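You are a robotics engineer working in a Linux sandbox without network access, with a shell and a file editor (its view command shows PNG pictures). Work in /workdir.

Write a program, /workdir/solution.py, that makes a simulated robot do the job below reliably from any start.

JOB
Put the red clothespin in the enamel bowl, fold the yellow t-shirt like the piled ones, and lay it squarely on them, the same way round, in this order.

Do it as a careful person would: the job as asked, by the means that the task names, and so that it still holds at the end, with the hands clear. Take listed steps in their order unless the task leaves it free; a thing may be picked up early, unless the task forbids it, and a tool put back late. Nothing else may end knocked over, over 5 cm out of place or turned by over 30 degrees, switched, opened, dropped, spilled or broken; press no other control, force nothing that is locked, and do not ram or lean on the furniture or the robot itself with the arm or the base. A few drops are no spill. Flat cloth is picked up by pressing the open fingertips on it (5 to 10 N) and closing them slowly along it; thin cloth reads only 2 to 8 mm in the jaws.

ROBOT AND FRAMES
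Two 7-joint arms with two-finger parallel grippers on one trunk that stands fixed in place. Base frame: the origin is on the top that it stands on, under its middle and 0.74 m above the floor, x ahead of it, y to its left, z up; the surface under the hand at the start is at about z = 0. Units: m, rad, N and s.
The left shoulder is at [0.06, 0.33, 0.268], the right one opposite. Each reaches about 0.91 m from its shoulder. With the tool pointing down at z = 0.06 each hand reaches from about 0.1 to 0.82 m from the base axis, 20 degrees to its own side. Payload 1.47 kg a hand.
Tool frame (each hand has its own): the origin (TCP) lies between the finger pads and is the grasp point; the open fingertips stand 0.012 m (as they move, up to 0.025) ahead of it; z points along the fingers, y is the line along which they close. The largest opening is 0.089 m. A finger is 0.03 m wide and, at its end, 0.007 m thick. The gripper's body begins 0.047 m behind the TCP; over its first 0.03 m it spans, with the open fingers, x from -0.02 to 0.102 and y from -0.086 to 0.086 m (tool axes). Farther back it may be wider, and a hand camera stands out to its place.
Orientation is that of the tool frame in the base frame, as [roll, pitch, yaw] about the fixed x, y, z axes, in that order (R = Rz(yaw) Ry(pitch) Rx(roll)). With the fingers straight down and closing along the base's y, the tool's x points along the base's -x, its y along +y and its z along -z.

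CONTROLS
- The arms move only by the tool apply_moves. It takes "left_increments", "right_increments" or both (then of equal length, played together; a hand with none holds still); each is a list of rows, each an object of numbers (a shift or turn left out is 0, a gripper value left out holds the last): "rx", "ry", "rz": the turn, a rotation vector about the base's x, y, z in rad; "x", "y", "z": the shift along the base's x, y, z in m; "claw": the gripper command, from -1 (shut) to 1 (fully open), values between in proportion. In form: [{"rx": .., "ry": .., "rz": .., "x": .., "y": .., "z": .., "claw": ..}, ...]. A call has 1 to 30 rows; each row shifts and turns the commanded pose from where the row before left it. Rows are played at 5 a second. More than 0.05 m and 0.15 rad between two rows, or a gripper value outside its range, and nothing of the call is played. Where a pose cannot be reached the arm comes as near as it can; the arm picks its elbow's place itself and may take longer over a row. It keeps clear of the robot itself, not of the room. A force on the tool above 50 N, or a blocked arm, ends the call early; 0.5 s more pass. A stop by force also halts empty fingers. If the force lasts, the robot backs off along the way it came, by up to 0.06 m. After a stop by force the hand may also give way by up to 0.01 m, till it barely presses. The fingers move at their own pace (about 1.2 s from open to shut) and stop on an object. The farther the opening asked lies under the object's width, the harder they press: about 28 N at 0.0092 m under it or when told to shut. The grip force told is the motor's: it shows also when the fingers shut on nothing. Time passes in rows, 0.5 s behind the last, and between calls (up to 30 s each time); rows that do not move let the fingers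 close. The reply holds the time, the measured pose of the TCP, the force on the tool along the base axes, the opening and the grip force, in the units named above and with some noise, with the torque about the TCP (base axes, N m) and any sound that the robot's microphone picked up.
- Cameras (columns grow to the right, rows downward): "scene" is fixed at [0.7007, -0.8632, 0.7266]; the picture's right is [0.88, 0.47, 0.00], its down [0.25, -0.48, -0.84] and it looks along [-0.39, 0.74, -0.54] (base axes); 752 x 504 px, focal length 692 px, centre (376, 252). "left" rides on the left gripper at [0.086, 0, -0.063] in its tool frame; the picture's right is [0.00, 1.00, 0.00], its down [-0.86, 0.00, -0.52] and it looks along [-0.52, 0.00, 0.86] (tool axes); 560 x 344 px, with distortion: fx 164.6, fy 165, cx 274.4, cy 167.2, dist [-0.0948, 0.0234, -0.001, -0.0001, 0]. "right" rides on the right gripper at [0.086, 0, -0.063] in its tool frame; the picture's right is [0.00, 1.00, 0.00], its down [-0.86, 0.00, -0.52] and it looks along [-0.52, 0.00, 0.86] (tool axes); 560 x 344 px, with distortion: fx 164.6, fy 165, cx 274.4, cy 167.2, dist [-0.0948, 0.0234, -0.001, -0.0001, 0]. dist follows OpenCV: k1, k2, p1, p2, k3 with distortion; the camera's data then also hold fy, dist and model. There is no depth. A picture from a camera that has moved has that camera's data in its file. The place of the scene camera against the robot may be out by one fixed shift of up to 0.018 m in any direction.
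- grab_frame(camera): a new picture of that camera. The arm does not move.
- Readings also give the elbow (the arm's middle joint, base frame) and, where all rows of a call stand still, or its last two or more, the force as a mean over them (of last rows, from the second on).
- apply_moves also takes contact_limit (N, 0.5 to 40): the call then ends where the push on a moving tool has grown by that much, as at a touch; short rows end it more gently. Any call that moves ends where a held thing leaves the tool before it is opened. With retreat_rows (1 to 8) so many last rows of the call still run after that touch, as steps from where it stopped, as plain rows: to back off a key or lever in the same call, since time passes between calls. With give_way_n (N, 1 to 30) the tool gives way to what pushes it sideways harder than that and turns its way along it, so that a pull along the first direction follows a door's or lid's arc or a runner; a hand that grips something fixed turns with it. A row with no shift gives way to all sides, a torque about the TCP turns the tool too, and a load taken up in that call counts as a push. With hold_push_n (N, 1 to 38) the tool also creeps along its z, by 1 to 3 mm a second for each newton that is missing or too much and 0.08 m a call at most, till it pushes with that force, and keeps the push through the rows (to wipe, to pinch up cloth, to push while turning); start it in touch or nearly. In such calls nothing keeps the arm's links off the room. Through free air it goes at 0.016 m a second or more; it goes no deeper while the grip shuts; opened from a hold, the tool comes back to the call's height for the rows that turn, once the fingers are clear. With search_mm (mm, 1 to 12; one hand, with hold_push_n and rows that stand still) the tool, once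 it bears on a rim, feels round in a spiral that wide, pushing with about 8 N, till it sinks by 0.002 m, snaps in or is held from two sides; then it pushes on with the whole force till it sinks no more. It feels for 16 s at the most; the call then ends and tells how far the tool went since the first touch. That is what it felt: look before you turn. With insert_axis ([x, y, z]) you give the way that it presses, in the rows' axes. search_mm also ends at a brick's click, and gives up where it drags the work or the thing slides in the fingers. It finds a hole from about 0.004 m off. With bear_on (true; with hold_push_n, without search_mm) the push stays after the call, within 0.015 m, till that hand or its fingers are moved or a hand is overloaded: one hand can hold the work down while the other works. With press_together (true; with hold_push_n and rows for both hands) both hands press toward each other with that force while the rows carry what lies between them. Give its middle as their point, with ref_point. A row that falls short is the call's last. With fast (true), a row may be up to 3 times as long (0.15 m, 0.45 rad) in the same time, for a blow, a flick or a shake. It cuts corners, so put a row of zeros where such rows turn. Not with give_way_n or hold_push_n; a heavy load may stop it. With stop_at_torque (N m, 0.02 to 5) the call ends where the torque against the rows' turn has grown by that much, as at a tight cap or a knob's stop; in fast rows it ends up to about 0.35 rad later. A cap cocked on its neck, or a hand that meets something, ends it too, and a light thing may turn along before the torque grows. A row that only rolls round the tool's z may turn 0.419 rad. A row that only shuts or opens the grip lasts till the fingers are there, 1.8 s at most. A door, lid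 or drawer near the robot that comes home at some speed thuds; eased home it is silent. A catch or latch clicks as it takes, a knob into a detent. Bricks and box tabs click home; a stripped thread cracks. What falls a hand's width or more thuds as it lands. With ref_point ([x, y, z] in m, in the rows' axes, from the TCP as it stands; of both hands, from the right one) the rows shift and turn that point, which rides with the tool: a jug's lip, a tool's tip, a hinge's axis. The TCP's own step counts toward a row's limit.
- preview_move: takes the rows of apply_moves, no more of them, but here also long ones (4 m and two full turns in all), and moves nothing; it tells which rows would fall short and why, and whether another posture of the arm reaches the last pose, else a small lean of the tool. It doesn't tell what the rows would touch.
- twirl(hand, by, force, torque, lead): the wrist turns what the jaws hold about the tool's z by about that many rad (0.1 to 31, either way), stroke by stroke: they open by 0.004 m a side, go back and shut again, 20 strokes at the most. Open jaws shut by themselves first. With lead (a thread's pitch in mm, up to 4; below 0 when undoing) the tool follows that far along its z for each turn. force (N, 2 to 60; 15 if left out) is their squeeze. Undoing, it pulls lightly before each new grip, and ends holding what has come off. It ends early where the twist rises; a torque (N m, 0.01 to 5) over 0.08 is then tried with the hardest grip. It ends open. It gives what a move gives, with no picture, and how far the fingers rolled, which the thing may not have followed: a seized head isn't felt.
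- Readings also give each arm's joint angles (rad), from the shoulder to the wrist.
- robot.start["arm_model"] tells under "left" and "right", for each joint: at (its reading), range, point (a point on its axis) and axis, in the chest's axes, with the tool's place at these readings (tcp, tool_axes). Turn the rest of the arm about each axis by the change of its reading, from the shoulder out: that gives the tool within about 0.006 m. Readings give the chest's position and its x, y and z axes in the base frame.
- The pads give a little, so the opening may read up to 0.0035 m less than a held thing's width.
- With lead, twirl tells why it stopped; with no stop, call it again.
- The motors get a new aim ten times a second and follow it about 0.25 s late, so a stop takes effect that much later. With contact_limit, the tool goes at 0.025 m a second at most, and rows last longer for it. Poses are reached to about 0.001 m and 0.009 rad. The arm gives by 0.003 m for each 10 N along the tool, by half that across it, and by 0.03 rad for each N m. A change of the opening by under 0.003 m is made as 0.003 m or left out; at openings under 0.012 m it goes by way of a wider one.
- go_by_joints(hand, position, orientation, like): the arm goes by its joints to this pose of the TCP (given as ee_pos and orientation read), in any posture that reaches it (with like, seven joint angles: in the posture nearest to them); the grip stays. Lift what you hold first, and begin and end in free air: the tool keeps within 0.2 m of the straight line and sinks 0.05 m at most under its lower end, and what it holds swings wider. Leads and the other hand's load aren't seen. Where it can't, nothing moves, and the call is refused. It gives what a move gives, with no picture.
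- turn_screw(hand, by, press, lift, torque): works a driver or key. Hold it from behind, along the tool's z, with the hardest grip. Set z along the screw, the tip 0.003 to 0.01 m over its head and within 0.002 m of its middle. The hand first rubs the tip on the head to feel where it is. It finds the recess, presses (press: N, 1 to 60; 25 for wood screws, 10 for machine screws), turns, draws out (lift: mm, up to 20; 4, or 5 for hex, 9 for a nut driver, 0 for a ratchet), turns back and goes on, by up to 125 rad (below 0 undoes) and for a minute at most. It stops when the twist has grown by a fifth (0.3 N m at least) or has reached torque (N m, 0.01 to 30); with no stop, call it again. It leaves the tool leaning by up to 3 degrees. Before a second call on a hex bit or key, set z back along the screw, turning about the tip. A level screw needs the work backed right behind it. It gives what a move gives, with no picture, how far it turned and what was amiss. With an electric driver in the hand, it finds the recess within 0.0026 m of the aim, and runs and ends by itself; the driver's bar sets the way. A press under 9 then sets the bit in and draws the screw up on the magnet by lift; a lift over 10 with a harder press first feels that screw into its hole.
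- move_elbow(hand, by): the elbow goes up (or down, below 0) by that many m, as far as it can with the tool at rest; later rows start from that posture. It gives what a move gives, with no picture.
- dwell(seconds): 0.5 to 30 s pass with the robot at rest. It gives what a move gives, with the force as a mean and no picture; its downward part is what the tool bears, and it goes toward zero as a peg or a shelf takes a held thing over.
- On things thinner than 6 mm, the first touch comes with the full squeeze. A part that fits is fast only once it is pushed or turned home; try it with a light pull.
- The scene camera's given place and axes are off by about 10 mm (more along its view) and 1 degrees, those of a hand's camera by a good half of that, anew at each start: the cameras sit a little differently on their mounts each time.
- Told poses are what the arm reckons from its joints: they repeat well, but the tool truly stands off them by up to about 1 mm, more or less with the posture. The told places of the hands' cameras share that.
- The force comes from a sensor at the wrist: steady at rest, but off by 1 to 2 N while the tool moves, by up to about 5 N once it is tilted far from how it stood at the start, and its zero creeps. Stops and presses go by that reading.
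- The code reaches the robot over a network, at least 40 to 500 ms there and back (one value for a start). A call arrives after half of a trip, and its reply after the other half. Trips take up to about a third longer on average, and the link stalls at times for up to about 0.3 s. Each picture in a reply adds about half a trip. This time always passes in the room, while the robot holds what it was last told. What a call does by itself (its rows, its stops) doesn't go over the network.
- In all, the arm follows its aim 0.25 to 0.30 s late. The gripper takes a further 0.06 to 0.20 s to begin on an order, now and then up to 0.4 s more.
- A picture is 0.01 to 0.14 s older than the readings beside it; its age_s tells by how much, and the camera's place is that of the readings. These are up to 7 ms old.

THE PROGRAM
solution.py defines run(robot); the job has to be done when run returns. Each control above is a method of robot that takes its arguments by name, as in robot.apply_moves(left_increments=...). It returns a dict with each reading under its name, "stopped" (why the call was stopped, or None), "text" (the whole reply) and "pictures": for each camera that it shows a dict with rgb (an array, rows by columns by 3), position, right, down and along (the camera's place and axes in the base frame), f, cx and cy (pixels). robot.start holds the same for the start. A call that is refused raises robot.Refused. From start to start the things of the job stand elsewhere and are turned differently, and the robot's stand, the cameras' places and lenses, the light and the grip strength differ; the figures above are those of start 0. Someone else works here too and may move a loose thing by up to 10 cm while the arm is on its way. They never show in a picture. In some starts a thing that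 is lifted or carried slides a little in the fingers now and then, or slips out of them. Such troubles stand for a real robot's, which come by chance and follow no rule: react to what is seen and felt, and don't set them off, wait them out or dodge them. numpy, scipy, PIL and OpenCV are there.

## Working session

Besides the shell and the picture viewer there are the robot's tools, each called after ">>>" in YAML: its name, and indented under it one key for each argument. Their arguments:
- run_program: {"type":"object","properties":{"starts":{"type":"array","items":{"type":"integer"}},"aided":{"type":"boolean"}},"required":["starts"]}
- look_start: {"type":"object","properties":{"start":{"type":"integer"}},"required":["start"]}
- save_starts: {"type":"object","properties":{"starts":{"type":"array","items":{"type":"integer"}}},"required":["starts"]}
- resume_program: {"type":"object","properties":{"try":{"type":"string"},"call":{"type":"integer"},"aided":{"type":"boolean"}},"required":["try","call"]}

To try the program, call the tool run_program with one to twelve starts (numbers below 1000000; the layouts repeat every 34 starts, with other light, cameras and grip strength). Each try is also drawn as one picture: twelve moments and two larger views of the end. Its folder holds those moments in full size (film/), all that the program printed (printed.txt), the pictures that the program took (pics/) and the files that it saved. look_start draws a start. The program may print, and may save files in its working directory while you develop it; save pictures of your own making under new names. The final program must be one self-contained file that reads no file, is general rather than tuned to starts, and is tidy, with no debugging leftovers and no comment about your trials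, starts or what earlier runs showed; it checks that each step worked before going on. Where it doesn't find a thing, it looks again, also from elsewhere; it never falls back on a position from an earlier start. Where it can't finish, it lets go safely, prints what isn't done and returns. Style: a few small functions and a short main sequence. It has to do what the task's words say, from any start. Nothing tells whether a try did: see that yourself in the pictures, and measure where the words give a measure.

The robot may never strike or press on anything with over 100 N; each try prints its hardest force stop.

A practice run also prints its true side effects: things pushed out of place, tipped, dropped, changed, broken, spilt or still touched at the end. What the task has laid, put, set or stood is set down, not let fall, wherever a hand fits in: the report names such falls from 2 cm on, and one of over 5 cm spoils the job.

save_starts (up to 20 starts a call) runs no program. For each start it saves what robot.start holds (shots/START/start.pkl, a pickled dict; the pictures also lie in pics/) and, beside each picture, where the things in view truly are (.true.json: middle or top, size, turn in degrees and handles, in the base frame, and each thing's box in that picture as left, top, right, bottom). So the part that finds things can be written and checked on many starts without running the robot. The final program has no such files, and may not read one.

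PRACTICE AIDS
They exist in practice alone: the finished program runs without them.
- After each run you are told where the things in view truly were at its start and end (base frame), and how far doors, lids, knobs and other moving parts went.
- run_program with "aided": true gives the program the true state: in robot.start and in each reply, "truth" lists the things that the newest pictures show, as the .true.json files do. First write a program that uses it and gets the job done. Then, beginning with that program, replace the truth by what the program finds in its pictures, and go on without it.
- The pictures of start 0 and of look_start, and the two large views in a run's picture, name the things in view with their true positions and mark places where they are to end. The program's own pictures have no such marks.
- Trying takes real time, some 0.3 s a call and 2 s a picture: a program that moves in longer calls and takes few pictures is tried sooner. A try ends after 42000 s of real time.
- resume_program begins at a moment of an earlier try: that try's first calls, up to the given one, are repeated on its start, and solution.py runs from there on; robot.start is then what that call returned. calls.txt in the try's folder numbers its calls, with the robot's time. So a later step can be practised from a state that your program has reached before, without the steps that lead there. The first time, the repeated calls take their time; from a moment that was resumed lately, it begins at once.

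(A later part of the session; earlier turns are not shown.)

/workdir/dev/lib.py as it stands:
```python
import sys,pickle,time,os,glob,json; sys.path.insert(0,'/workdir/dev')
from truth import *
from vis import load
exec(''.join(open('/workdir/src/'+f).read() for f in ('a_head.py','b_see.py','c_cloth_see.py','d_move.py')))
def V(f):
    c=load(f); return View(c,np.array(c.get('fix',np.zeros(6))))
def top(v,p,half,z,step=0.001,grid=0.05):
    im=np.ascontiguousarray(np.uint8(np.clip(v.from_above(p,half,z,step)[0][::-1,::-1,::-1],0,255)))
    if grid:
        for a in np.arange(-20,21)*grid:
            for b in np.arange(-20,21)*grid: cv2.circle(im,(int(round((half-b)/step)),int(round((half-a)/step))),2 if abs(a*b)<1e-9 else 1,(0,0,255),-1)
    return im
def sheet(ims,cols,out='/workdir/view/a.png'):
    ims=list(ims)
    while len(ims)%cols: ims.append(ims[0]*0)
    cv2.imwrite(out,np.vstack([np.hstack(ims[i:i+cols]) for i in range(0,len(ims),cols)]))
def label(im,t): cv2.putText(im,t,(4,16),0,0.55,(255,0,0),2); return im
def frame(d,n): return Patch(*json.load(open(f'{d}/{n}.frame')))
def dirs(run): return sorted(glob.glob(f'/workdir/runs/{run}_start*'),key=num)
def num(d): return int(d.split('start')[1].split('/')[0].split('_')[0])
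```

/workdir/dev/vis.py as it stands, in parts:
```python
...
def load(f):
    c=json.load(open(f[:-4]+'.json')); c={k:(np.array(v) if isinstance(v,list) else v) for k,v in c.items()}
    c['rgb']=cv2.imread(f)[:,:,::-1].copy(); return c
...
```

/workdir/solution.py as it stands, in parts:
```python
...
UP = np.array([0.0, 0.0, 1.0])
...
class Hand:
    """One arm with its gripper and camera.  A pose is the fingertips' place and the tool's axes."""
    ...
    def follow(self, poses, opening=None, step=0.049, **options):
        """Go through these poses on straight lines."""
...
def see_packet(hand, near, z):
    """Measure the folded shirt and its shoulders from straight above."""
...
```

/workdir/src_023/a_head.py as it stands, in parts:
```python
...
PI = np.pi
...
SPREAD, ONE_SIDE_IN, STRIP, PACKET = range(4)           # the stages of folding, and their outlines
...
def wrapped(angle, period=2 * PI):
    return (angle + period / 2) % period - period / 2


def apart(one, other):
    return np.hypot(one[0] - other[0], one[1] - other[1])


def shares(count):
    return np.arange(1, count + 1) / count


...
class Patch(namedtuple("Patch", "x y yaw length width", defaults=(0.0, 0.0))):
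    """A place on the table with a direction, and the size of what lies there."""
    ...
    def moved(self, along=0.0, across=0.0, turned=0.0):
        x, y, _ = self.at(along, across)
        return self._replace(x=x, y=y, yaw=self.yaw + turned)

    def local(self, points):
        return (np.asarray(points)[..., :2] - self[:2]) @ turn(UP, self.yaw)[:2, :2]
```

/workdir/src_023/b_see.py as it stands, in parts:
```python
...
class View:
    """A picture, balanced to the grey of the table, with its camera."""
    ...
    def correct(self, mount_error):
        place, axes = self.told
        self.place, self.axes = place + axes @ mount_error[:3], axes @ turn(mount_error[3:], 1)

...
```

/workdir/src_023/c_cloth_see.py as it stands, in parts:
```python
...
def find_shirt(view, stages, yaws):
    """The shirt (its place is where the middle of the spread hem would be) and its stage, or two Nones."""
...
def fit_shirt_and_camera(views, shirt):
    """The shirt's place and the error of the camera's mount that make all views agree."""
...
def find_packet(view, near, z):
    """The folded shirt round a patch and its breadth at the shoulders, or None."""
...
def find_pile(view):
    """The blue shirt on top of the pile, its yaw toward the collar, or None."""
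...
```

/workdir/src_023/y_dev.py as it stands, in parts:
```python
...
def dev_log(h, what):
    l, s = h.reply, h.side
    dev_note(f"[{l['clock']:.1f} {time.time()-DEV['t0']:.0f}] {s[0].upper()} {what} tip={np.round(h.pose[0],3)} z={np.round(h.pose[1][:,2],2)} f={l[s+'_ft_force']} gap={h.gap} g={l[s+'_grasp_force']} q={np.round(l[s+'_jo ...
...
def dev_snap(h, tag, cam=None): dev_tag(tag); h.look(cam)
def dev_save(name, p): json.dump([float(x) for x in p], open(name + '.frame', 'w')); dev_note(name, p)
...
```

>>> run_program:
  starts: [136,137,139,142,144,146,148,149,152,160,164,165]
  aided: false

```text
start 136: the program ran to its end; ended at 196 s after 103 calls; force stops 0; side effects: none; picture: runs/027_start136/film.png
truly, at the start (base frame, m): red clothespin middle [0.172, 0.15, 0.008], turned -156.0 degrees; enamel bowl middle [0.337, 0.245, 0.025], turned -138.0 degrees; yellow t-shirt middle [0.467, -0.192, 0.002], its own corners (two of the hem, then the upper outer ends) [[0.426, -0.474, 0.002], [0.186, -0.243, 0.002], [0.365, 0.066, 0.003], [0.728, -0.285, 0.003]], the middle of its top edge [0.608, -0.046, 0.002], 100% lying open; blue clothespin middle [0.345, 0.236, 0.012], turned -130.0 degrees; green clothespin middle [0.329, 0.254, 0.012], turned 38.0 degrees
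truly, at the end (base frame, m): red clothespin middle [0.334, 0.241, 0.028], turned -50.0 degrees; enamel bowl middle [0.337, 0.245, 0.025], turned -138.0 degrees; yellow t-shirt middle [0.76, -0.478, 0.054], its own corners (two of the hem, then the upper outer ends) [[0.752, -0.375, 0.053], [0.85, -0.44, 0.051], [0.739, -0.431, 0.056], [0.785, -0.463, 0.047]], the middle of its top edge [0.809, -0.368, 0.043], 29% lying open; green clothespin middle [0.329, 0.253, 0.012], turned 38.0 degrees; blue clothespin middle [0.345, 0.236, 0.012], turned -130.0 degrees
The t-shirt lies within 1.0 cm of the pile's size and edges.

start 137: the program ran to its end; ended at 209 s after 104 calls; force stops 0; side effects: none; picture: runs/027_start137/film.png
truly, at the start (base frame, m): red clothespin middle [0.185, 0.067, 0.008], turned 64.0 degrees; enamel bowl middle [0.482, 0.233, 0.025], turned -23.0 degrees; yellow t-shirt middle [0.414, -0.188, 0.002], its own corners (two of the hem, then the upper outer ends) [[0.183, -0.355, 0.002], [0.182, -0.022, 0.002], [0.529, 0.065, 0.003], [0.529, -0.44, 0.003]], the middle of its top edge [0.617, -0.188, 0.002], 100% lying open; green clothespin middle [0.477, 0.222, 0.012], turned 153.0 degrees; blue clothespin middle [0.487, 0.244, 0.012], turned -15.0 degrees
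truly, at the end (base frame, m): red clothespin middle [0.481, 0.235, 0.028], turned 70.0 degrees; enamel bowl middle [0.482, 0.233, 0.025], turned -23.0 degrees; yellow t-shirt middle [0.255, -0.64, 0.056], its own corners (two of the hem, then the upper outer ends) [[0.306, -0.547, 0.048], [0.329, -0.626, 0.053], [0.277, -0.595, 0.05], [0.304, -0.644, 0.046]], the middle of its top edge [0.36, -0.597, 0.046], 27% lying open; folded blue t-shirt middle [0.264, -0.63, 0.031], turned -58.0 degrees
The t-shirt lies within 0.8 cm of the pile's size and edges.

start 139: the program ran to its end; ended at 243 s after 115 calls; force stops 0; side effects: none; picture: runs/027_start139/film.png
truly, at the start (base frame, m): red clothespin middle [0.13, 0.105, 0.008], turned 12.0 degrees; enamel bowl middle [0.416, 0.168, 0.025], turned 100.0 degrees; yellow t-shirt middle [0.419, -0.236, 0.002], its own corners (two of the hem, then the upper outer ends) [[0.181, -0.394, 0.002], [0.194, -0.061, 0.002], [0.543, 0.011, 0.003], [0.524, -0.493, 0.003]], the middle of its top edge [0.622, -0.244, 0.002], 100% lying open; green clothespin middle [0.427, 0.17, 0.012], turned -84.0 degrees; blue clothespin middle [0.404, 0.166, 0.012], turned 108.0 degrees; folded blue t-shirt middle [0.249, -0.647, 0.031], turned -63.0 degrees; folded green t-shirt middle [0.262, -0.653, 0.01], turned -66.0 degrees
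truly, at the end (base frame, m): red clothespin middle [0.414, 0.167, 0.028], turned 9.0 degrees; enamel bowl middle [0.416, 0.168, 0.025], turned 100.0 degrees; yellow t-shirt middle [0.241, -0.648, 0.054], its own corners (two of the hem, then the upper outer ends) [[0.293, -0.567, 0.052], [0.338, -0.667, 0.057], [0.251, -0.599, 0.056], [0.27, -0.638, 0.047]], the middle of its top edge [0.344, -0.581, 0.042], 29% lying open
The t-shirt lies within 1.1 cm of the pile's size and edges.

start 142: the simulator could not run this start; take another

start 144: the program ran to its end; ended at 229 s after 111 calls; force stops 0; side effects: none; picture: runs/027_start144/film.png
truly, at the start (base frame, m): red clothespin middle [0.298, 0.06, 0.008], turned 136.0 degrees; enamel bowl middle [0.366, 0.363, 0.025], turned 109.0 degrees; yellow t-shirt middle [0.413, -0.206, 0.002], its own corners (two of the hem, then the upper outer ends) [[0.193, -0.387, 0.002], [0.171, -0.055, 0.002], [0.51, 0.054, 0.003], [0.545, -0.45, 0.003]], the middle of its top edge [0.615, -0.192, 0.002], 100% lying open; blue clothespin middle [0.355, 0.359, 0.012], turned 117.0 degrees; green clothespin middle [0.378, 0.367, 0.012], turned -75.0 degrees
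truly, at the end (base frame, m): red clothespin middle [0.37, 0.364, 0.028], turned -166.0 degrees; enamel bowl middle [0.366, 0.363, 0.025], turned 109.0 degrees; yellow t-shirt middle [0.279, -0.632, 0.055], its own corners (two of the hem, then the upper outer ends) [[0.329, -0.55, 0.049], [0.31, -0.635, 0.05], [0.321, -0.627, 0.055], [0.334, -0.647, 0.056]], the middle of its top edge [0.388, -0.565, 0.044], 30% lying open; folded blue t-shirt middle [0.292, -0.624, 0.031], turned -62.0 degrees
The t-shirt lies within 1.5 cm of the pile's size and edges.

start 146: the program ran to its end; ended at 226 s after 103 calls; force stops 0; side effects: none; picture: runs/027_start146/film.png
truly, at the start (base frame, m): red clothespin middle [0.145, 0.207, 0.008], turned -177.0 degrees; enamel bowl middle [0.5, 0.143, 0.025], turned -88.0 degrees; yellow t-shirt middle [0.431, -0.179, 0.002], its own corners (two of the hem, then the upper outer ends) [[0.162, -0.274, 0.002], [0.255, 0.045, 0.002], [0.611, 0.032, 0.003], [0.471, -0.453, 0.003]], the middle of its top edge [0.626, -0.235, 0.002], 100% lying open; green clothespin middle [0.488, 0.142, 0.012], turned 88.0 degrees; blue clothespin middle [0.512, 0.143, 0.012], turned -80.0 degrees; folded blue t-shirt middle [0.329, -0.64, 0.031], turned -117.0 degrees
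truly, at the end (base frame, m): red clothespin middle [0.501, 0.142, 0.028], turned 0.0 degrees; enamel bowl middle [0.5, 0.143, 0.025], turned -88.0 degrees; yellow t-shirt middle [0.318, -0.642, 0.054], its own corners (two of the hem, then the upper outer ends) [[0.442, -0.643, 0.051], [0.377, -0.731, 0.051], [0.351, -0.645, 0.051], [0.337, -0.653, 0.047]], the middle of its top edge [0.416, -0.699, 0.044], 28% lying open
The t-shirt lies within 1.9 cm of the pile's size and edges.

start 148: the program ran to its end; ended at 205 s after 97 calls; force stops 0; side effects: none; picture: runs/027_start148/film.png
truly, at the start (base frame, m): red clothespin middle [0.215, 0.127, 0.008], turned 52.0 degrees; enamel bowl middle [0.172, -0.045, 0.025], turned 68.0 degrees; yellow t-shirt middle [0.51, -0.163, 0.002], its own corners (two of the hem, then the upper outer ends) [[0.465, -0.445, 0.002], [0.229, -0.211, 0.002], [0.411, 0.096, 0.003], [0.77, -0.259, 0.003]], the middle of its top edge [0.653, -0.019, 0.002], 100% lying open; green clothespin middle [0.184, -0.05, 0.012], turned -116.0 degrees; blue clothespin middle [0.161, -0.041, 0.012], turned 76.0 degrees
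truly, at the end (base frame, m): red clothespin middle [0.175, -0.042, 0.028], turned 155.0 degrees; enamel bowl middle [0.172, -0.045, 0.025], turned 68.0 degrees; yellow t-shirt middle [0.74, -0.496, 0.054], its own corners (two of the hem, then the upper outer ends) [[0.74, -0.408, 0.05], [0.82, -0.449, 0.048], [0.719, -0.445, 0.061], [0.762, -0.473, 0.047]], the middle of its top edge [0.789, -0.388, 0.043], 28% lying open
The t-shirt lies within 1.2 cm of the pile's size and edges.

start 149: the program ran to its end; ended at 204 s after 100 calls; force stops 0; side effects: none; picture: runs/027_start149/film.png
truly, at the start (base frame, m): red clothespin middle [0.215, 0.086, 0.008], turned 36.0 degrees; enamel bowl middle [0.295, 0.233, 0.025], turned 98.0 degrees; yellow t-shirt middle [0.446, -0.167, 0.002], its own corners (two of the hem, then the upper outer ends) [[0.401, -0.449, 0.002], [0.164, -0.214, 0.002], [0.347, 0.092, 0.003], [0.706, -0.263, 0.003]], the middle of its top edge [0.588, -0.023, 0.002], 100% lying open; green clothespin middle [0.307, 0.234, 0.012], turned -86.0 degrees; blue clothespin middle [0.283, 0.231, 0.012], turned 106.0 degrees
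truly, at the end (base frame, m): red clothespin middle [0.296, 0.232, 0.028], turned 175.0 degrees; enamel bowl middle [0.295, 0.233, 0.025], turned 98.0 degrees; yellow t-shirt middle [0.655, -0.544, 0.054], its own corners (two of the hem, then the upper outer ends) [[0.717, -0.476, 0.054], [0.735, -0.564, 0.058], [0.665, -0.486, 0.063], [0.676, -0.535, 0.047]], the middle of its top edge [0.757, -0.49, 0.043], 27% lying open; blue clothespin middle [0.283, 0.231, 0.012], turned 106.0 degrees; green clothespin middle [0.307, 0.234, 0.012], turned -86.0 degrees
The t-shirt lies within 1.2 cm of the pile's size and edges.

start 152: the program ran to its end; ended at 211 s after 100 calls; force stops 0; side effects: none; picture: runs/027_start152/film.png
truly, at the start (base frame, m): red clothespin middle [0.199, 0.316, 0.008], turned 79.0 degrees; enamel bowl middle [0.473, 0.37, 0.025], turned -21.0 degrees; yellow t-shirt middle [0.364, -0.104, 0.002], its own corners (two of the hem, then the upper outer ends) [[0.114, -0.241, 0.002], [0.154, 0.089, 0.002], [0.508, 0.133, 0.003], [0.448, -0.368, 0.003]], the middle of its top edge [0.565, -0.128, 0.002], 100% lying open; green clothespin middle [0.469, 0.359, 0.012], turned 155.0 degrees; blue clothespin middle [0.478, 0.381, 0.012], turned -13.0 degrees
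truly, at the end (base frame, m): red clothespin middle [0.473, 0.373, 0.028], turned 61.0 degrees; enamel bowl middle [0.473, 0.37, 0.025], turned -21.0 degrees; yellow t-shirt middle [0.297, -0.495, 0.054], its own corners (two of the hem, then the upper outer ends) [[0.346, -0.423, 0.047], [0.372, -0.497, 0.044], [0.311, -0.443, 0.057], [0.334, -0.493, 0.047]], the middle of its top edge [0.4, -0.425, 0.043], 29% lying open; folded blue t-shirt middle [0.302, -0.488, 0.031], turned -57.0 degrees; folded green t-shirt middle [0.314, -0.492, 0.01], turned -59.0 degrees
The t-shirt lies within 1.5 cm of the pile's size and edges.

start 160: the program ran to its end; ended at 227 s after 109 calls; force stops 0; side effects: none; picture: runs/027_start160/film.png
truly, at the start (base frame, m): red clothespin middle [0.174, 0.26, 0.008], turned 31.0 degrees; enamel bowl middle [0.497, 0.259, 0.025], turned -62.0 degrees; yellow t-shirt middle [0.295, -0.113, 0.002], its own corners (two of the hem, then the upper outer ends) [[0.037, -0.235, 0.002], [0.097, 0.092, 0.002], [0.454, 0.114, 0.003], [0.362, -0.382, 0.003]], the middle of its top edge [0.494, -0.15, 0.002], 100% lying open; green clothespin middle [0.486, 0.253, 0.012], turned 114.0 degrees; blue clothespin middle [0.507, 0.264, 0.012], turned -54.0 degrees
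truly, at the end (base frame, m): red clothespin middle [0.499, 0.255, 0.028], turned 27.0 degrees; enamel bowl middle [0.497, 0.259, 0.025], turned -62.0 degrees; yellow t-shirt middle [0.192, -0.582, 0.054], its own corners (two of the hem, then the upper outer ends) [[0.267, -0.553, 0.048], [0.245, -0.634, 0.051], [0.241, -0.548, 0.065], [0.223, -0.623, 0.052]], the middle of its top edge [0.315, -0.601, 0.04], 29% lying open; folded blue t-shirt middle [0.198, -0.586, 0.031], turned -101.0 degrees
The t-shirt lies within 1.5 cm of the pile's size and edges.

start 164: the program ran to its end; ended at 207 s after 103 calls; force stops 0; side effects: none; picture: runs/027_start164/film.png
truly, at the start (base frame, m): red clothespin middle [0.186, 0.206, 0.008], turned -12.0 degrees; enamel bowl middle [0.409, 0.405, 0.025], turned 70.0 degrees; yellow t-shirt middle [0.34, -0.067, 0.002], its own corners (two of the hem, then the upper outer ends) [[0.077, -0.177, 0.002], [0.152, 0.147, 0.002], [0.509, 0.152, 0.003], [0.395, -0.339, 0.003]], the middle of its top edge [0.537, -0.113, 0.002], 100% lying open; blue clothespin middle [0.398, 0.409, 0.012], turned 78.0 degrees; green clothespin middle [0.421, 0.401, 0.012], turned -114.0 degrees
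truly, at the end (base frame, m): red clothespin middle [0.41, 0.404, 0.028], turned 162.0 degrees; enamel bowl middle [0.409, 0.405, 0.025], turned 70.0 degrees; yellow t-shirt middle [0.305, -0.549, 0.054], its own corners (two of the hem, then the upper outer ends) [[0.337, -0.565, 0.053], [0.351, -0.636, 0.054], [0.366, -0.531, 0.064], [0.313, -0.605, 0.051]], the middle of its top edge [0.412, -0.609, 0.048], 29% lying open; folded blue t-shirt middle [0.317, -0.549, 0.031], turned -116.0 degrees
The t-shirt lies within 1.3 cm of the pile's size and edges.

start 165: the program ran to its end; ended at 228 s after 113 calls; force stops 0; side effects: none; picture: runs/027_start165/film.png
truly, at the start (base frame, m): red clothespin middle [0.418, 0.226, 0.008], turned -71.0 degrees; enamel bowl middle [0.489, 0.389, 0.025], turned 136.0 degrees; yellow t-shirt middle [0.309, -0.082, 0.002], its own corners (two of the hem, then the upper outer ends) [[0.058, -0.218, 0.002], [0.101, 0.113, 0.002], [0.455, 0.154, 0.003], [0.39, -0.346, 0.002]], the middle of its top edge [0.51, -0.108, 0.002], 100% lying open; blue clothespin middle [0.481, 0.381, 0.012], turned 144.0 degrees; green clothespin middle [0.498, 0.398, 0.012], turned -48.0 degrees
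truly, at the end (base frame, m): red clothespin middle [0.497, 0.387, 0.028], turned -134.0 degrees; enamel bowl middle [0.489, 0.389, 0.025], turned 136.0 degrees; yellow t-shirt middle [0.255, -0.519, 0.054], its own corners (two of the hem, then the upper outer ends) [[0.356, -0.492, 0.052], [0.324, -0.581, 0.047], [0.287, -0.489, 0.055], [0.277, -0.565, 0.052]], the middle of its top edge [0.373, -0.531, 0.043], 29% lying open
The t-shirt lies within 2.2 cm of the pile's size and edges.
```

```bash
cd /workdir && cmp solution.py final_023.py && ls runs/027_start142 runs/027_start165 runs/027_start165/film; ls runs/027_start165/pics | tr '\n' ' '; cat runs/027_start142/* 2>/dev/null | tail -5; cat dev/vis.py | head -20
```

```text
runs/027_start142:
pics
printed.txt
solution.py

runs/027_start165:
calls.txt
film
film.png
pics
printed.txt
solution.py

runs/027_start165/film:
00_0s.png
01_18s.png
02_29s.png
03_50s.png
04_66s.png
05_85s.png
06_98s.png
07_117s.png
08_142s.png
09_175s.png
10_200s.png
11_228s.png
000_left.json 000_left.png 000_right.json 000_right.png 000_scene.json 000_scene.png 002_left.json 002_left.png 005_left.json 005_left.png 007_left.json 007_left.png 012_left.json 012_left.png 015_left.json 015_left.png 017_left.json 017_left.png 025_left.json 025_left.png 029_right.json 029_right.png 032_right.json 032_right.png 034_right.json 034_right.png 037_right.json 037_right.png 039_right.json 039_right.png 050_right.json 050_right.png 053_right.json 053_right.png 063_right.json 063_right.png 071_right.json 071_right.png 073_right.json 073_right.png 085_right.json 085_right.png 088_right.json 088_right.png 090_right.json 090_right.png 092_right.json 092_right.png 095_right.json 095_right.png 102_right.json 102_right.png 114_right.json 114_right.png 121_right.json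 121_right.png 128_right.json 128_right.png 139_right.json 139_right.png         print(f"Not done: {'; '.join(to_do)} ({trouble}).")
    for hand in (left, right):
        with suppress(robot.Refused):
            hand.set_down()
            hand.park()
import json, cv2, numpy as np
def load(f):
    c=json.load(open(f[:-4]+'.json')); c={k:(np.array(v) if isinstance(v,list) else v) for k,v in c.items()}
    c['rgb']=cv2.imread(f)[:,:,::-1].copy(); return c
def project(c,P):
    d=P-c['position']; z=d@c['along']; x=d@c['right']/z; y=d@c['down']/z
    r2=x*x+y*y
    if c.get('dist') is not None:
        k1,k2,p1,p2,k3=c['dist']; g=1+k1*r2+k2*r2**2+k3*r2**3
        x,y=x*g+2*p1*x*y+p2*(r2+2*x*x), y*g+p1*(r2+2*y*y)+2*p2*x*y
    u=c['cx']+c['f']*x; v=c['cy']+c.get('fy',c['f'])*y
    bad=(z<0.01)
    return np.where(bad,-99,u),np.where(bad,-99,v)
def top(c,o,yaw,ur=(-0.06,0.52),vr=(-0.32,0.32),z=0.003,res=0.001,grid=True):
    U,V=np.meshgrid(np.arange(ur[1],ur[0],-res),np.arange(vr[1],vr[0],-res),indexing='ij')
    P=np.stack([o[0]+U*np.cos(yaw)-V*np.sin(yaw),o[1]+U*np.sin(yaw)+V*np.cos(yaw),0*U+z],-1)
    u,v=project(c,P)
    im=cv2.remap(c['rgb'],u.astype(np.float32),v.astype(np.float32),cv2.INTER_CUBIC)[:,:,::-1].copy()
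    if grid:
        for a in np.arange(-1,1,0.05):
```

```bash
cd /workdir && cat > dev/endview.py <<'EOF'
exec(open('/workdir/dev/lib.py').read())
# end state of runs of the final build, from the pictures that it took
ims=[]; n=int(os.environ.get('N',300))
for d in dirs(sys.argv[1]):
    fs=sorted(glob.glob(d+'/pics/*_right.png'))[1:]
    if len(fs)<10: continue
    vs=[View(load(f)) for f in fs]
    for k in range(4):
        shirt=find_shirt(vs[k],[SPREAD],2*PI*shares(16))[0]
        if shirt: break
    shirt,err=fit_shirt_and_camera(vs[k:k+3],shirt)
    for v in vs: v.correct(err)
    i=max(j for j,v in enumerate(vs) if abs(v.place[2]-0.33)<0.017 and v.axes[2,2]<-0.9 and j<len(vs)-4 and (p:=find_pile(v)) and apart(p,v.place)<0.12)
    pile=find_pile(vs[i]); packet,sh=find_packet(vs[-1],pile,0.054)
    print(num(d),'mount',np.round(err*1000).astype(int),'pile',np.round(pile[:2],3),round(np.degrees(pile.yaw)),np.round(pile[3:],3),'packet',np.round(1000*np.r_[pile.local(packet[:2]),packet[3:],sh]).astype(int),round(np.degrees(wrapped(packet.yaw-pile.yaw))))
    for v,z,t in ((vs[i+1],0.012,'pack'),(vs[-1],0.054,'end')):
        F=pile if t=='end' else find_packet(v,shirt.moved(0.335),0.012)[0]
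        im=top(v,F,0.16,z,0.32/n,grid=0)[:n+1,:n+1]; k=n/0.32
        if t=='end': cv2.rectangle(im,(int(n/2-0.092*k),int(n/2-0.116*k)),(int(n/2+0.092*k),int(n/2+0.108*k)),(0,200,0),1)
        ims.append(label(np.ascontiguousarray(im),f'{num(d)} {t}'))
sheet(ims,6)
EOF
python3 dev/endview.py 027; cat runs/027_start142/printed.txt; ls runs/027_start142/pics | tr '\n' ' '
```

```text
136 mount [  0   0  -8 -11   0   8] pile [ 0.768 -0.477] 62 [0.21  0.177] packet [  4   5 218 185 180] 0
137 mount [ 1  5 -1 -9 -7 -4] pile [ 0.261 -0.633] 32 [0.21  0.178] packet [ -2  -4 213 182 178] -1
139 mount [  4  -1   2   3 -10   1] pile [ 0.247 -0.648] 26 [0.21  0.178] packet [  4   1 221 185 174] 0
000_left.json 000_left.png 000_right.json 000_right.png 000_scene.json 000_scene.png 002_left.json 002_left.png 003_scene.json 003_scene.png 006_left.json 006_left.png 008_left.json 008_left.png 013_left.json 013_left.png 014_scene.json 014_scene.png 017_left.json 017_left.png 019_left.json 019_left.png 022_left.json 022_left.png 029_left.json 029_left.png 034_right.json 034_right.png 036_right.json 036_right.png 039_right.json 039_right.png 042_right.json 042_right.png 044_right.json 044_right.png 055_right.json 055_right.png 058_right.json 058_right.png 068_right.json 068_right.png 071_right.json 071_right.png 082_right.json 082_right.png 085_right.json 085_right.png 087_right.json 087_right.png 090_right.json 090_right.png 092_right.json 092_right.png Traceback (most recent call last):
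  File "/workdir/dev/endview.py", line 13, in <module>
    i=max(j for j,v in enumerate(vs) if abs(v.place[2]-0.33)<0.017 and v.axes[2,2]<-0.9 and j<len(vs)-4 and (p:=find_pile(v)) and apart(p,v.place)<0.12)
ValueError: max() iterable argument is empty
```

View /workdir/view/a.png

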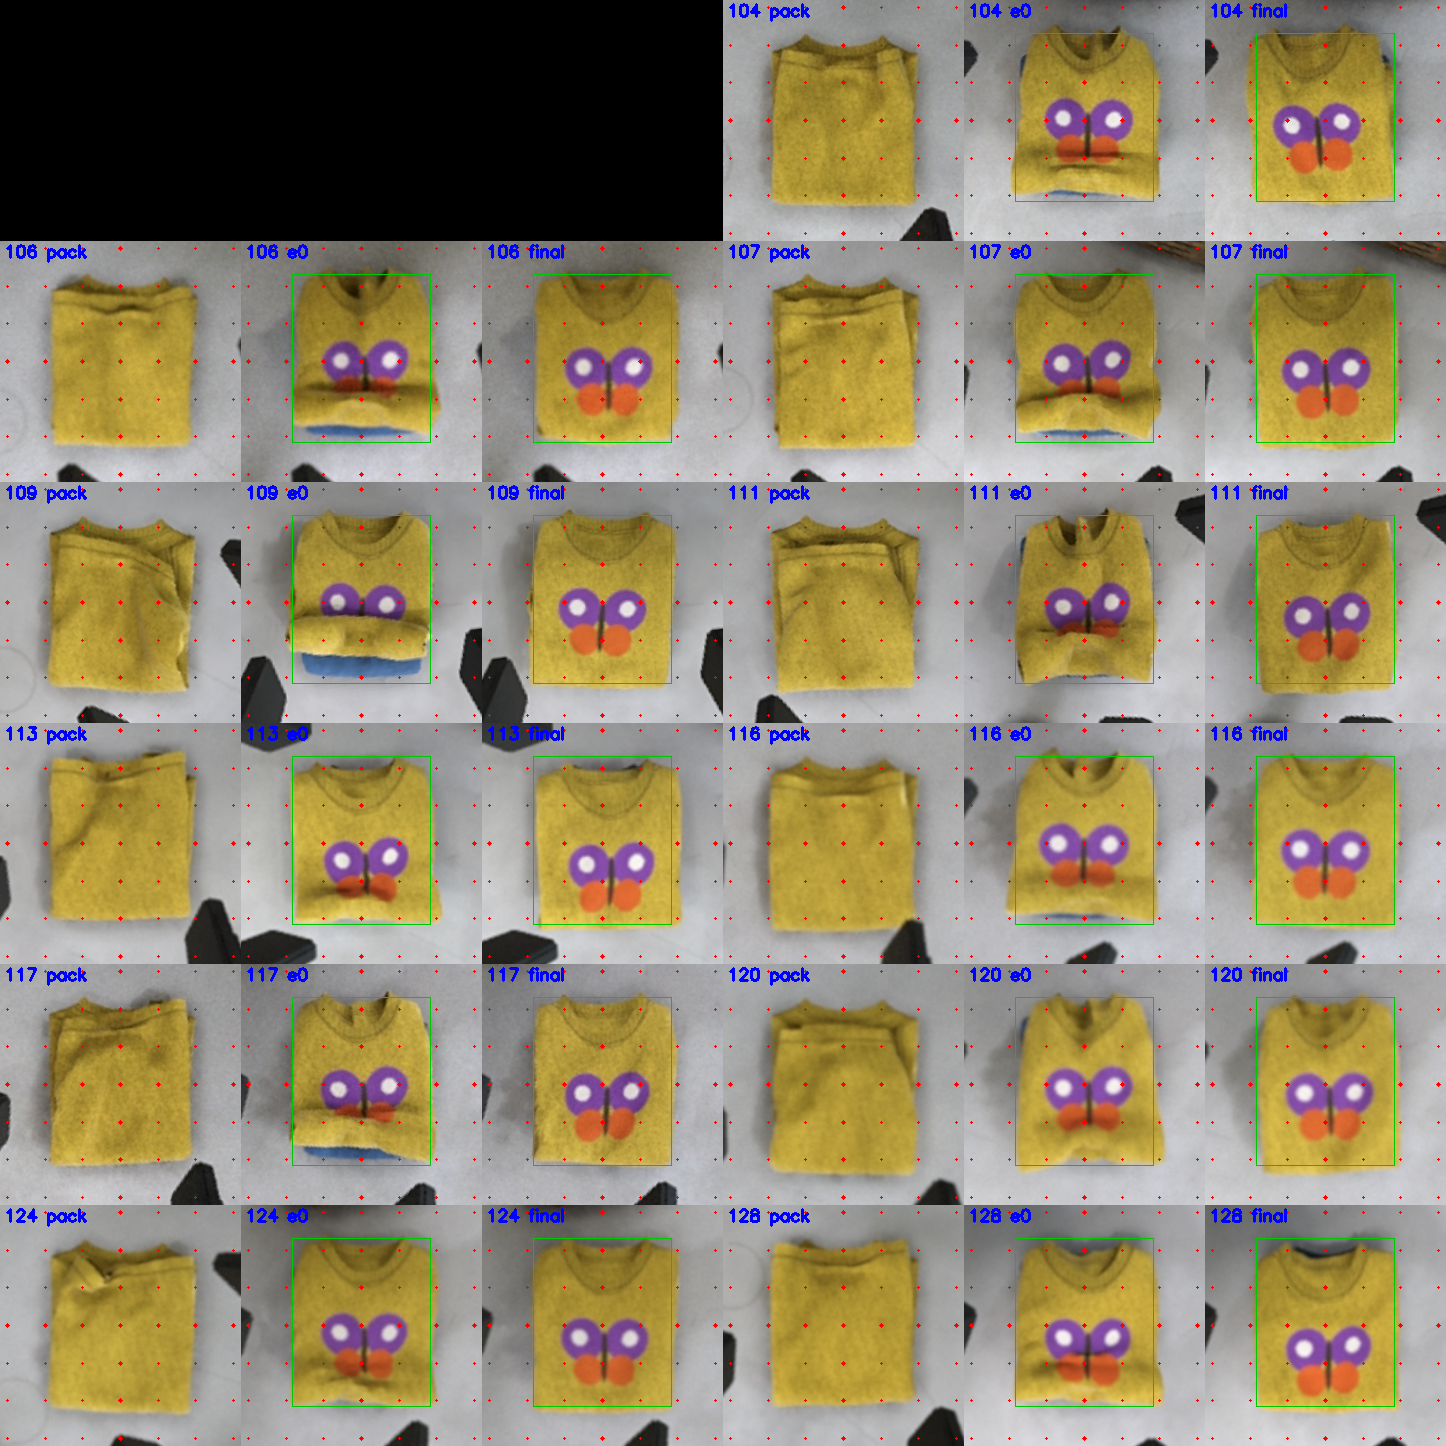

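```bash
cd /workdir && sed -i "s/if len(fs)<10: continue/if len(fs)<10 or not os.path.exists(d+'\/film.png'): continue/" dev/endview.py && python3 dev/endview.py 027 && python3 - <<'EOF'
import cv2,numpy as np
d='/workdir/runs/027_start142/pics/'
cv2.imwrite('/workdir/view/b.png',np.hstack([cv2.imread(d+f+'_right.png') for f in ('082','090','092')]))
EOF
ls -la --time-style=full-iso runs/027_start142/pics/09*.png runs/027_start165/pics/139_right.png runs/027_start165/pics/092_right.png | cut -c30-
```

```text
136 mount [  0   0  -8 -11   0   8] pile [ 0.768 -0.477] 62 [0.21  0.177] packet [  4   5 218 185 180] 0
137 mount [ 1  5 -1 -9 -7 -4] pile [ 0.261 -0.633] 32 [0.21  0.178] packet [ -2  -4 213 182 178] -1
139 mount [  4  -1   2   3 -10   1] pile [ 0.247 -0.648] 26 [0.21  0.178] packet [  4   1 221 185 174] 0
144 mount [ 4  1 -6 -4  4 -1] pile [ 0.29  -0.629] 26 [0.21  0.176] packet [  2  -2 225 183 176] 0
146 mount [ 0  1  3 -1 -7  2] pile [ 0.326 -0.64 ] -26 [0.211 0.178] packet [  2  -8 211 188 189] -3
148 mount [ 4 -4 -2 -2 -5  1] pile [ 0.747 -0.495] 61 [0.21  0.178] packet [  5   6 216 184 180] 2
149 mount [ 0 -1 15 -2 -2  6] pile [ 0.661 -0.534] 26 [0.211 0.177] packet [  0  -7 211 184 180] -1
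152 mount [ 3  2 -5  0  0 -2] pile [ 0.299 -0.491] 34 [0.21  0.178] packet [  7  -6 221 184 178] -2
160 mount [ 2 -1 -4 -4  1 -3] pile [ 0.193 -0.585] -10 [0.21  0.177] packet [  8   2 220 186 180] 2
164 mount [ 1  1  2 -9  5  1] pile [ 0.313 -0.548] -26 [0.211 0.177] packet [  4  -6 223 182 178] -2
165 mount [  1  -2 -10  -3   5   4] pile [ 0.263 -0.527] -16 [0.211 0.177] packet [  1   8 215 183 172] 7
35 1970-01-01 00:00:00.000000000 +0000 runs/027_start142/pics/090_right.png
58 1970-01-01 00:00:00.000000000 +0000 runs/027_start142/pics/092_right.png
50 1970-01-01 00:00:00.000000000 +0000 runs/027_start165/pics/092_right.png
47 1970-01-01 00:00:00.000000000 +0000 runs/027_start165/pics/139_right.png
```

View /workdir/view/a.png

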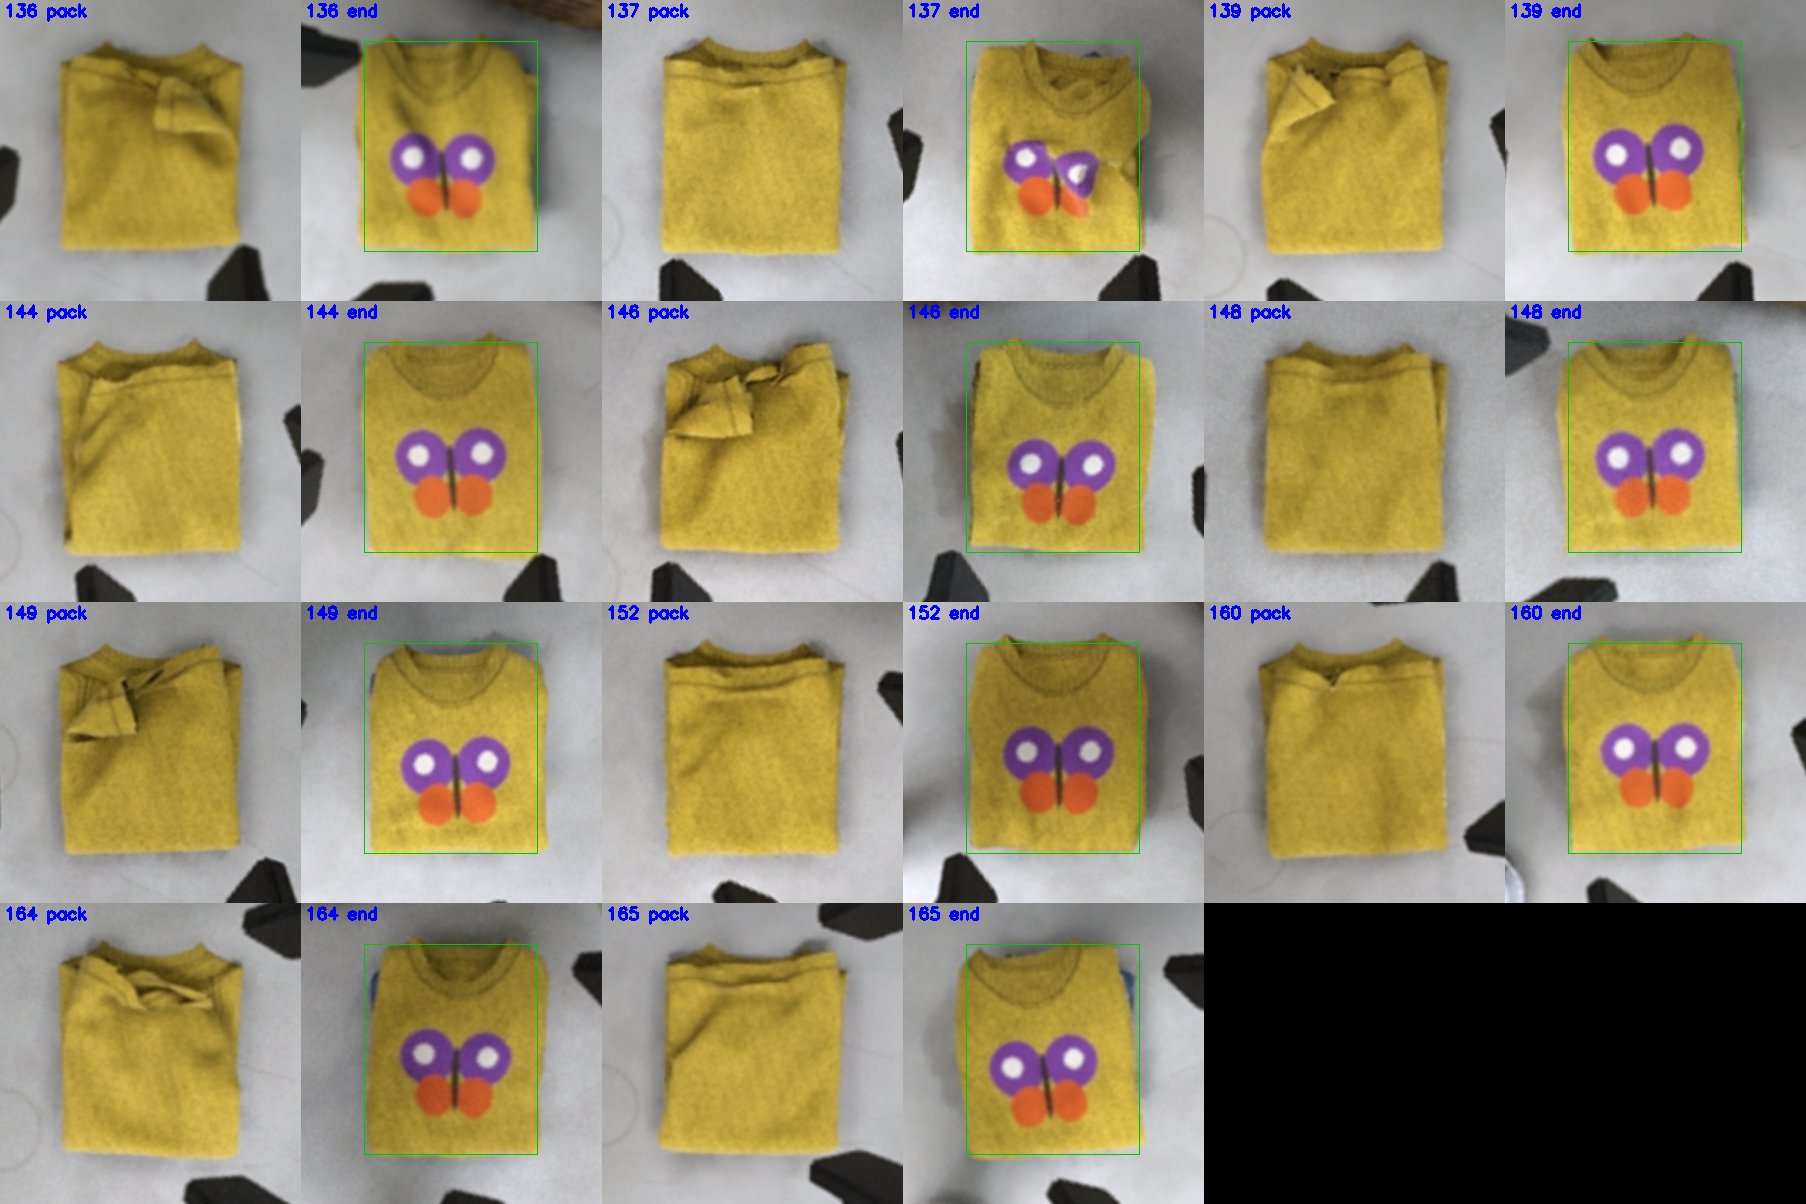

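View /workdir/view/b.png

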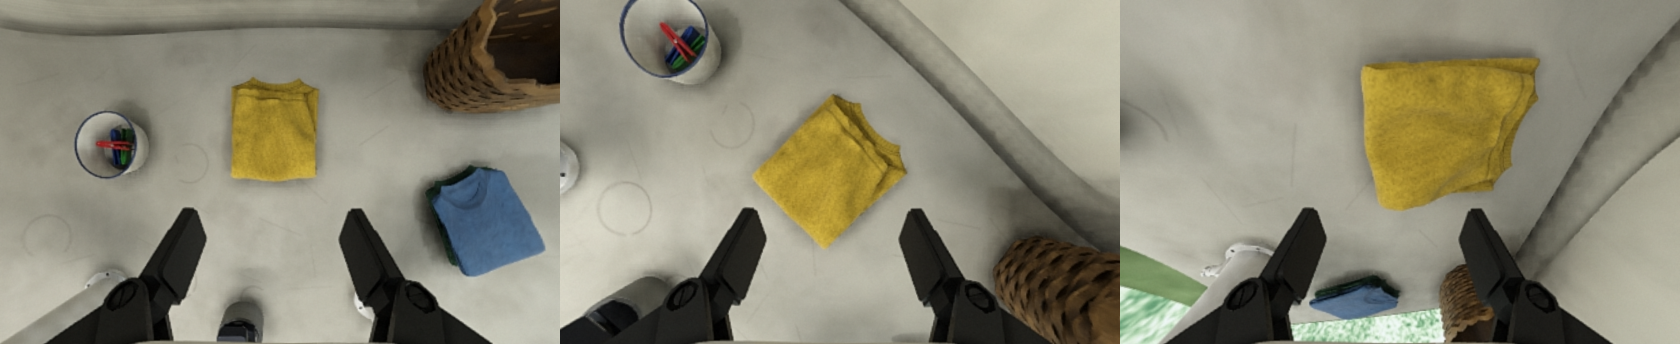

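```bash
cd /workdir && tail -42 runs/027_start137/calls.txt | tr '\n' ';'; cat > /tmp/t.py <<'EOF'
exec(open('/workdir/dev/lib.py').read())
ims=[]
for s,pile,err in ((137,Patch(0.261,-0.633,np.radians(32)),[1,5,-1,-9,-7,-4]),(165,Patch(0.263,-0.527,np.radians(-16)),[1,-2,-10,-3,5,4]),(136,Patch(0.768,-0.477,np.radians(62)),[0,0,-8,-11,0,8])):
    fs=sorted(glob.glob(f'runs/027_start{s}/pics/*_right.png'))[-4:]
    for f in fs: ims.append(label(top(View(load(f),np.array(err)/1000),pile,0.16,0.054,0.0008,grid=0),f'{s} '+f[-13:-10]))
sheet(ims,4)
EOF
python3 /tmp/t.py
```

```text
63 117.2 s apply_moves;64 119.9 s apply_moves;65 123.6 s go_by_joints;66 125.5 s apply_moves;67 125.6 s grab_frame;68 130.8 s go_by_joints;69 130.9 s grab_frame;70 133.6 s go_by_joints;71 133.7 s grab_frame;72 137.9 s go_by_joints;73 138.1 s grab_frame;74 140.4 s go_by_joints;75 140.5 s grab_frame;76 142.7 s apply_moves;77 146.4 s apply_moves;78 147.3 s apply_moves;79 149.6 s apply_moves;80 155.5 s apply_moves;81 155.6 s grab_frame;82 160.9 s apply_moves;83 161.8 s apply_moves;84 166.1 s apply_moves;85 168.3 s go_by_joints;86 169.8 s apply_moves;87 176.6 s apply_moves;88 177.9 s apply_moves;89 181.1 s go_by_joints;90 181.3 s grab_frame;91 184.2 s go_by_joints;92 186.6 s apply_moves;93 192.5 s apply_moves;94 193.8 s apply_moves;95 195.7 s go_by_joints;96 195.8 s grab_frame;97 198.3 s go_by_joints;98 199.8 s apply_moves;99 201.9 s apply_moves;100 203.2 s apply_moves;101 204.9 s go_by_joints;102 205.1 s grab_frame;103 206.7 s go_by_joints;104 208.7 s go_by_joints;
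```

View /workdir/view/a.png

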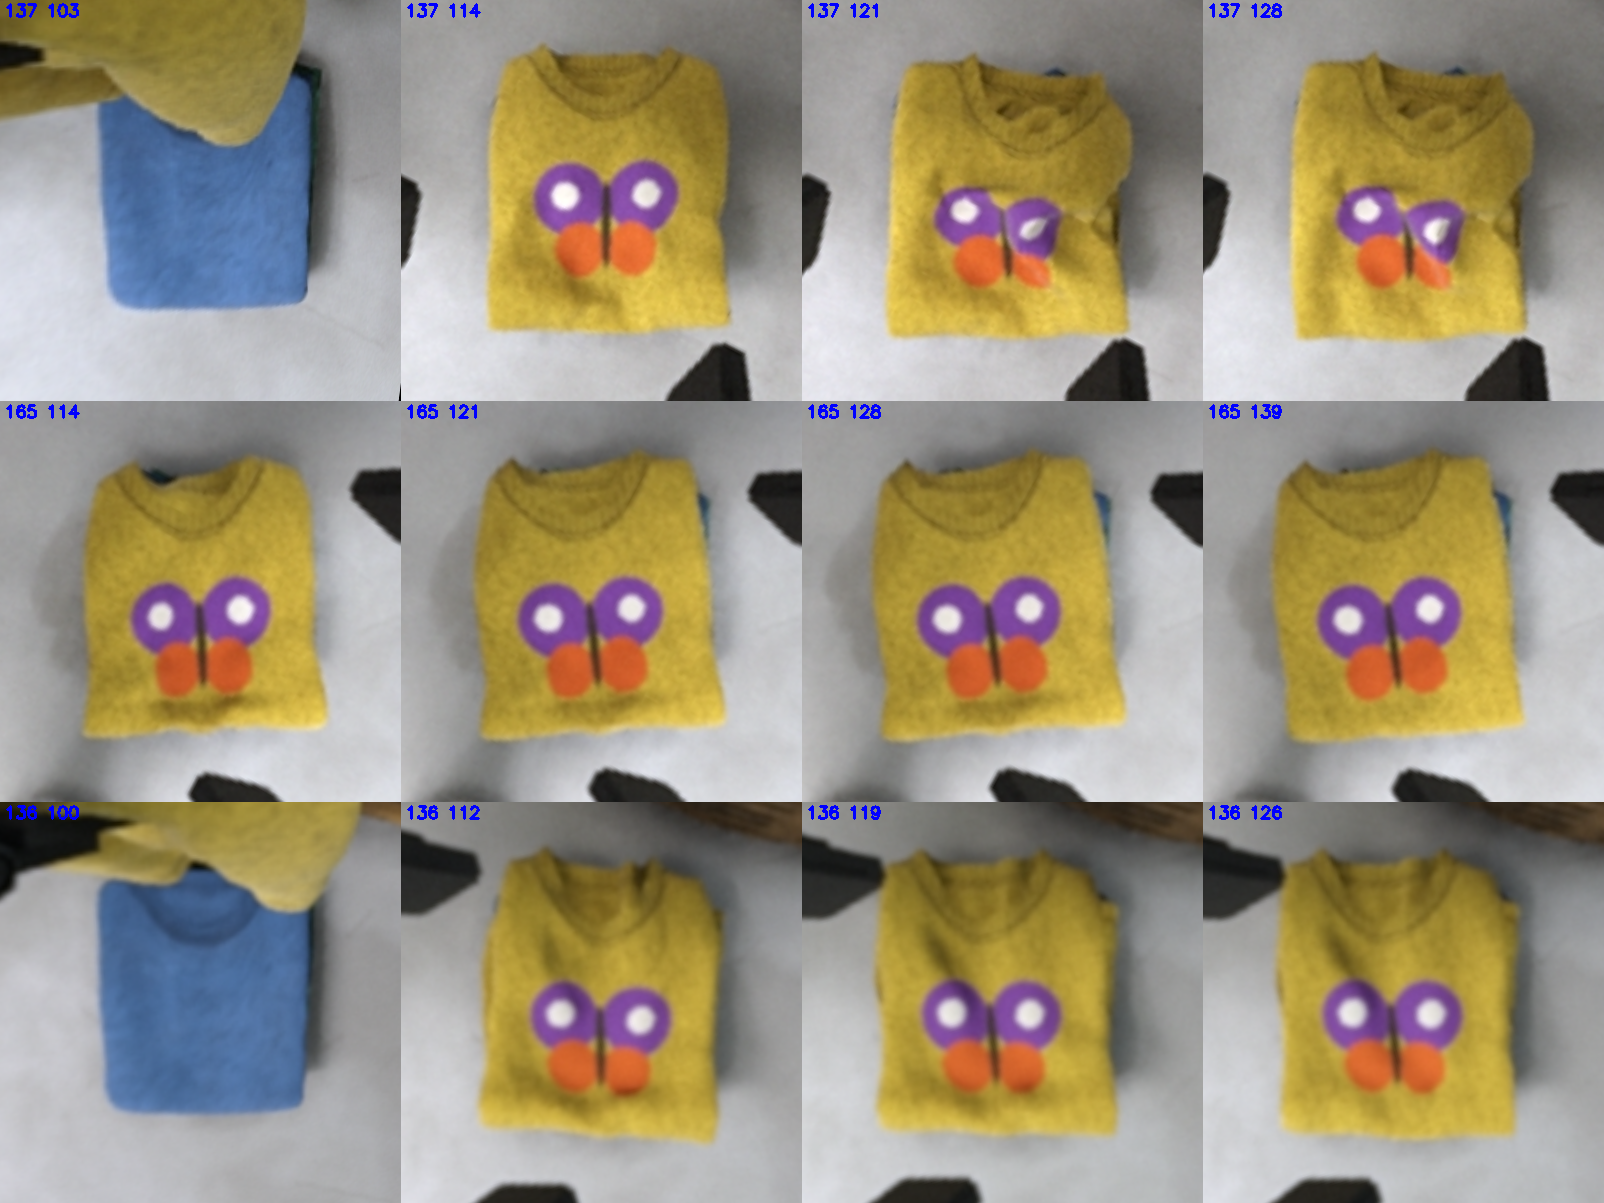

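```bash
cd /workdir && cat > src/r_hem.py <<'EOF'

def run(robot):
    hand = Hand(robot, 'right'); pile = Patch(0.261, -0.633, np.radians(32), 0.21, 0.178); dev_save('pile', pile)
    hand.mount_error = np.array([1, 5, -1, -9, -7, -4]) / 1000
    dev_log(hand, 'start'); print(robot.start['text'][:600])
    dev_snap(hand, 'a0'); dev_snap(hand, 'c0', 'scene')
    tip, tool = hand.pose
    hand.follow([(tip + h * UP, tool) for h in (0.02, 0.08)])
    dev_snap(hand, 'a1'); dev_snap(hand, 'c1', 'scene')
    see_packet(hand, pile, 0.054)
EOF
cat src/{a_head,b_see,c_cloth_see,d_move,e_pin,f_cloth,y_dev,v_var,r_hem}.py > solution.py
```

```text
(no output)
```

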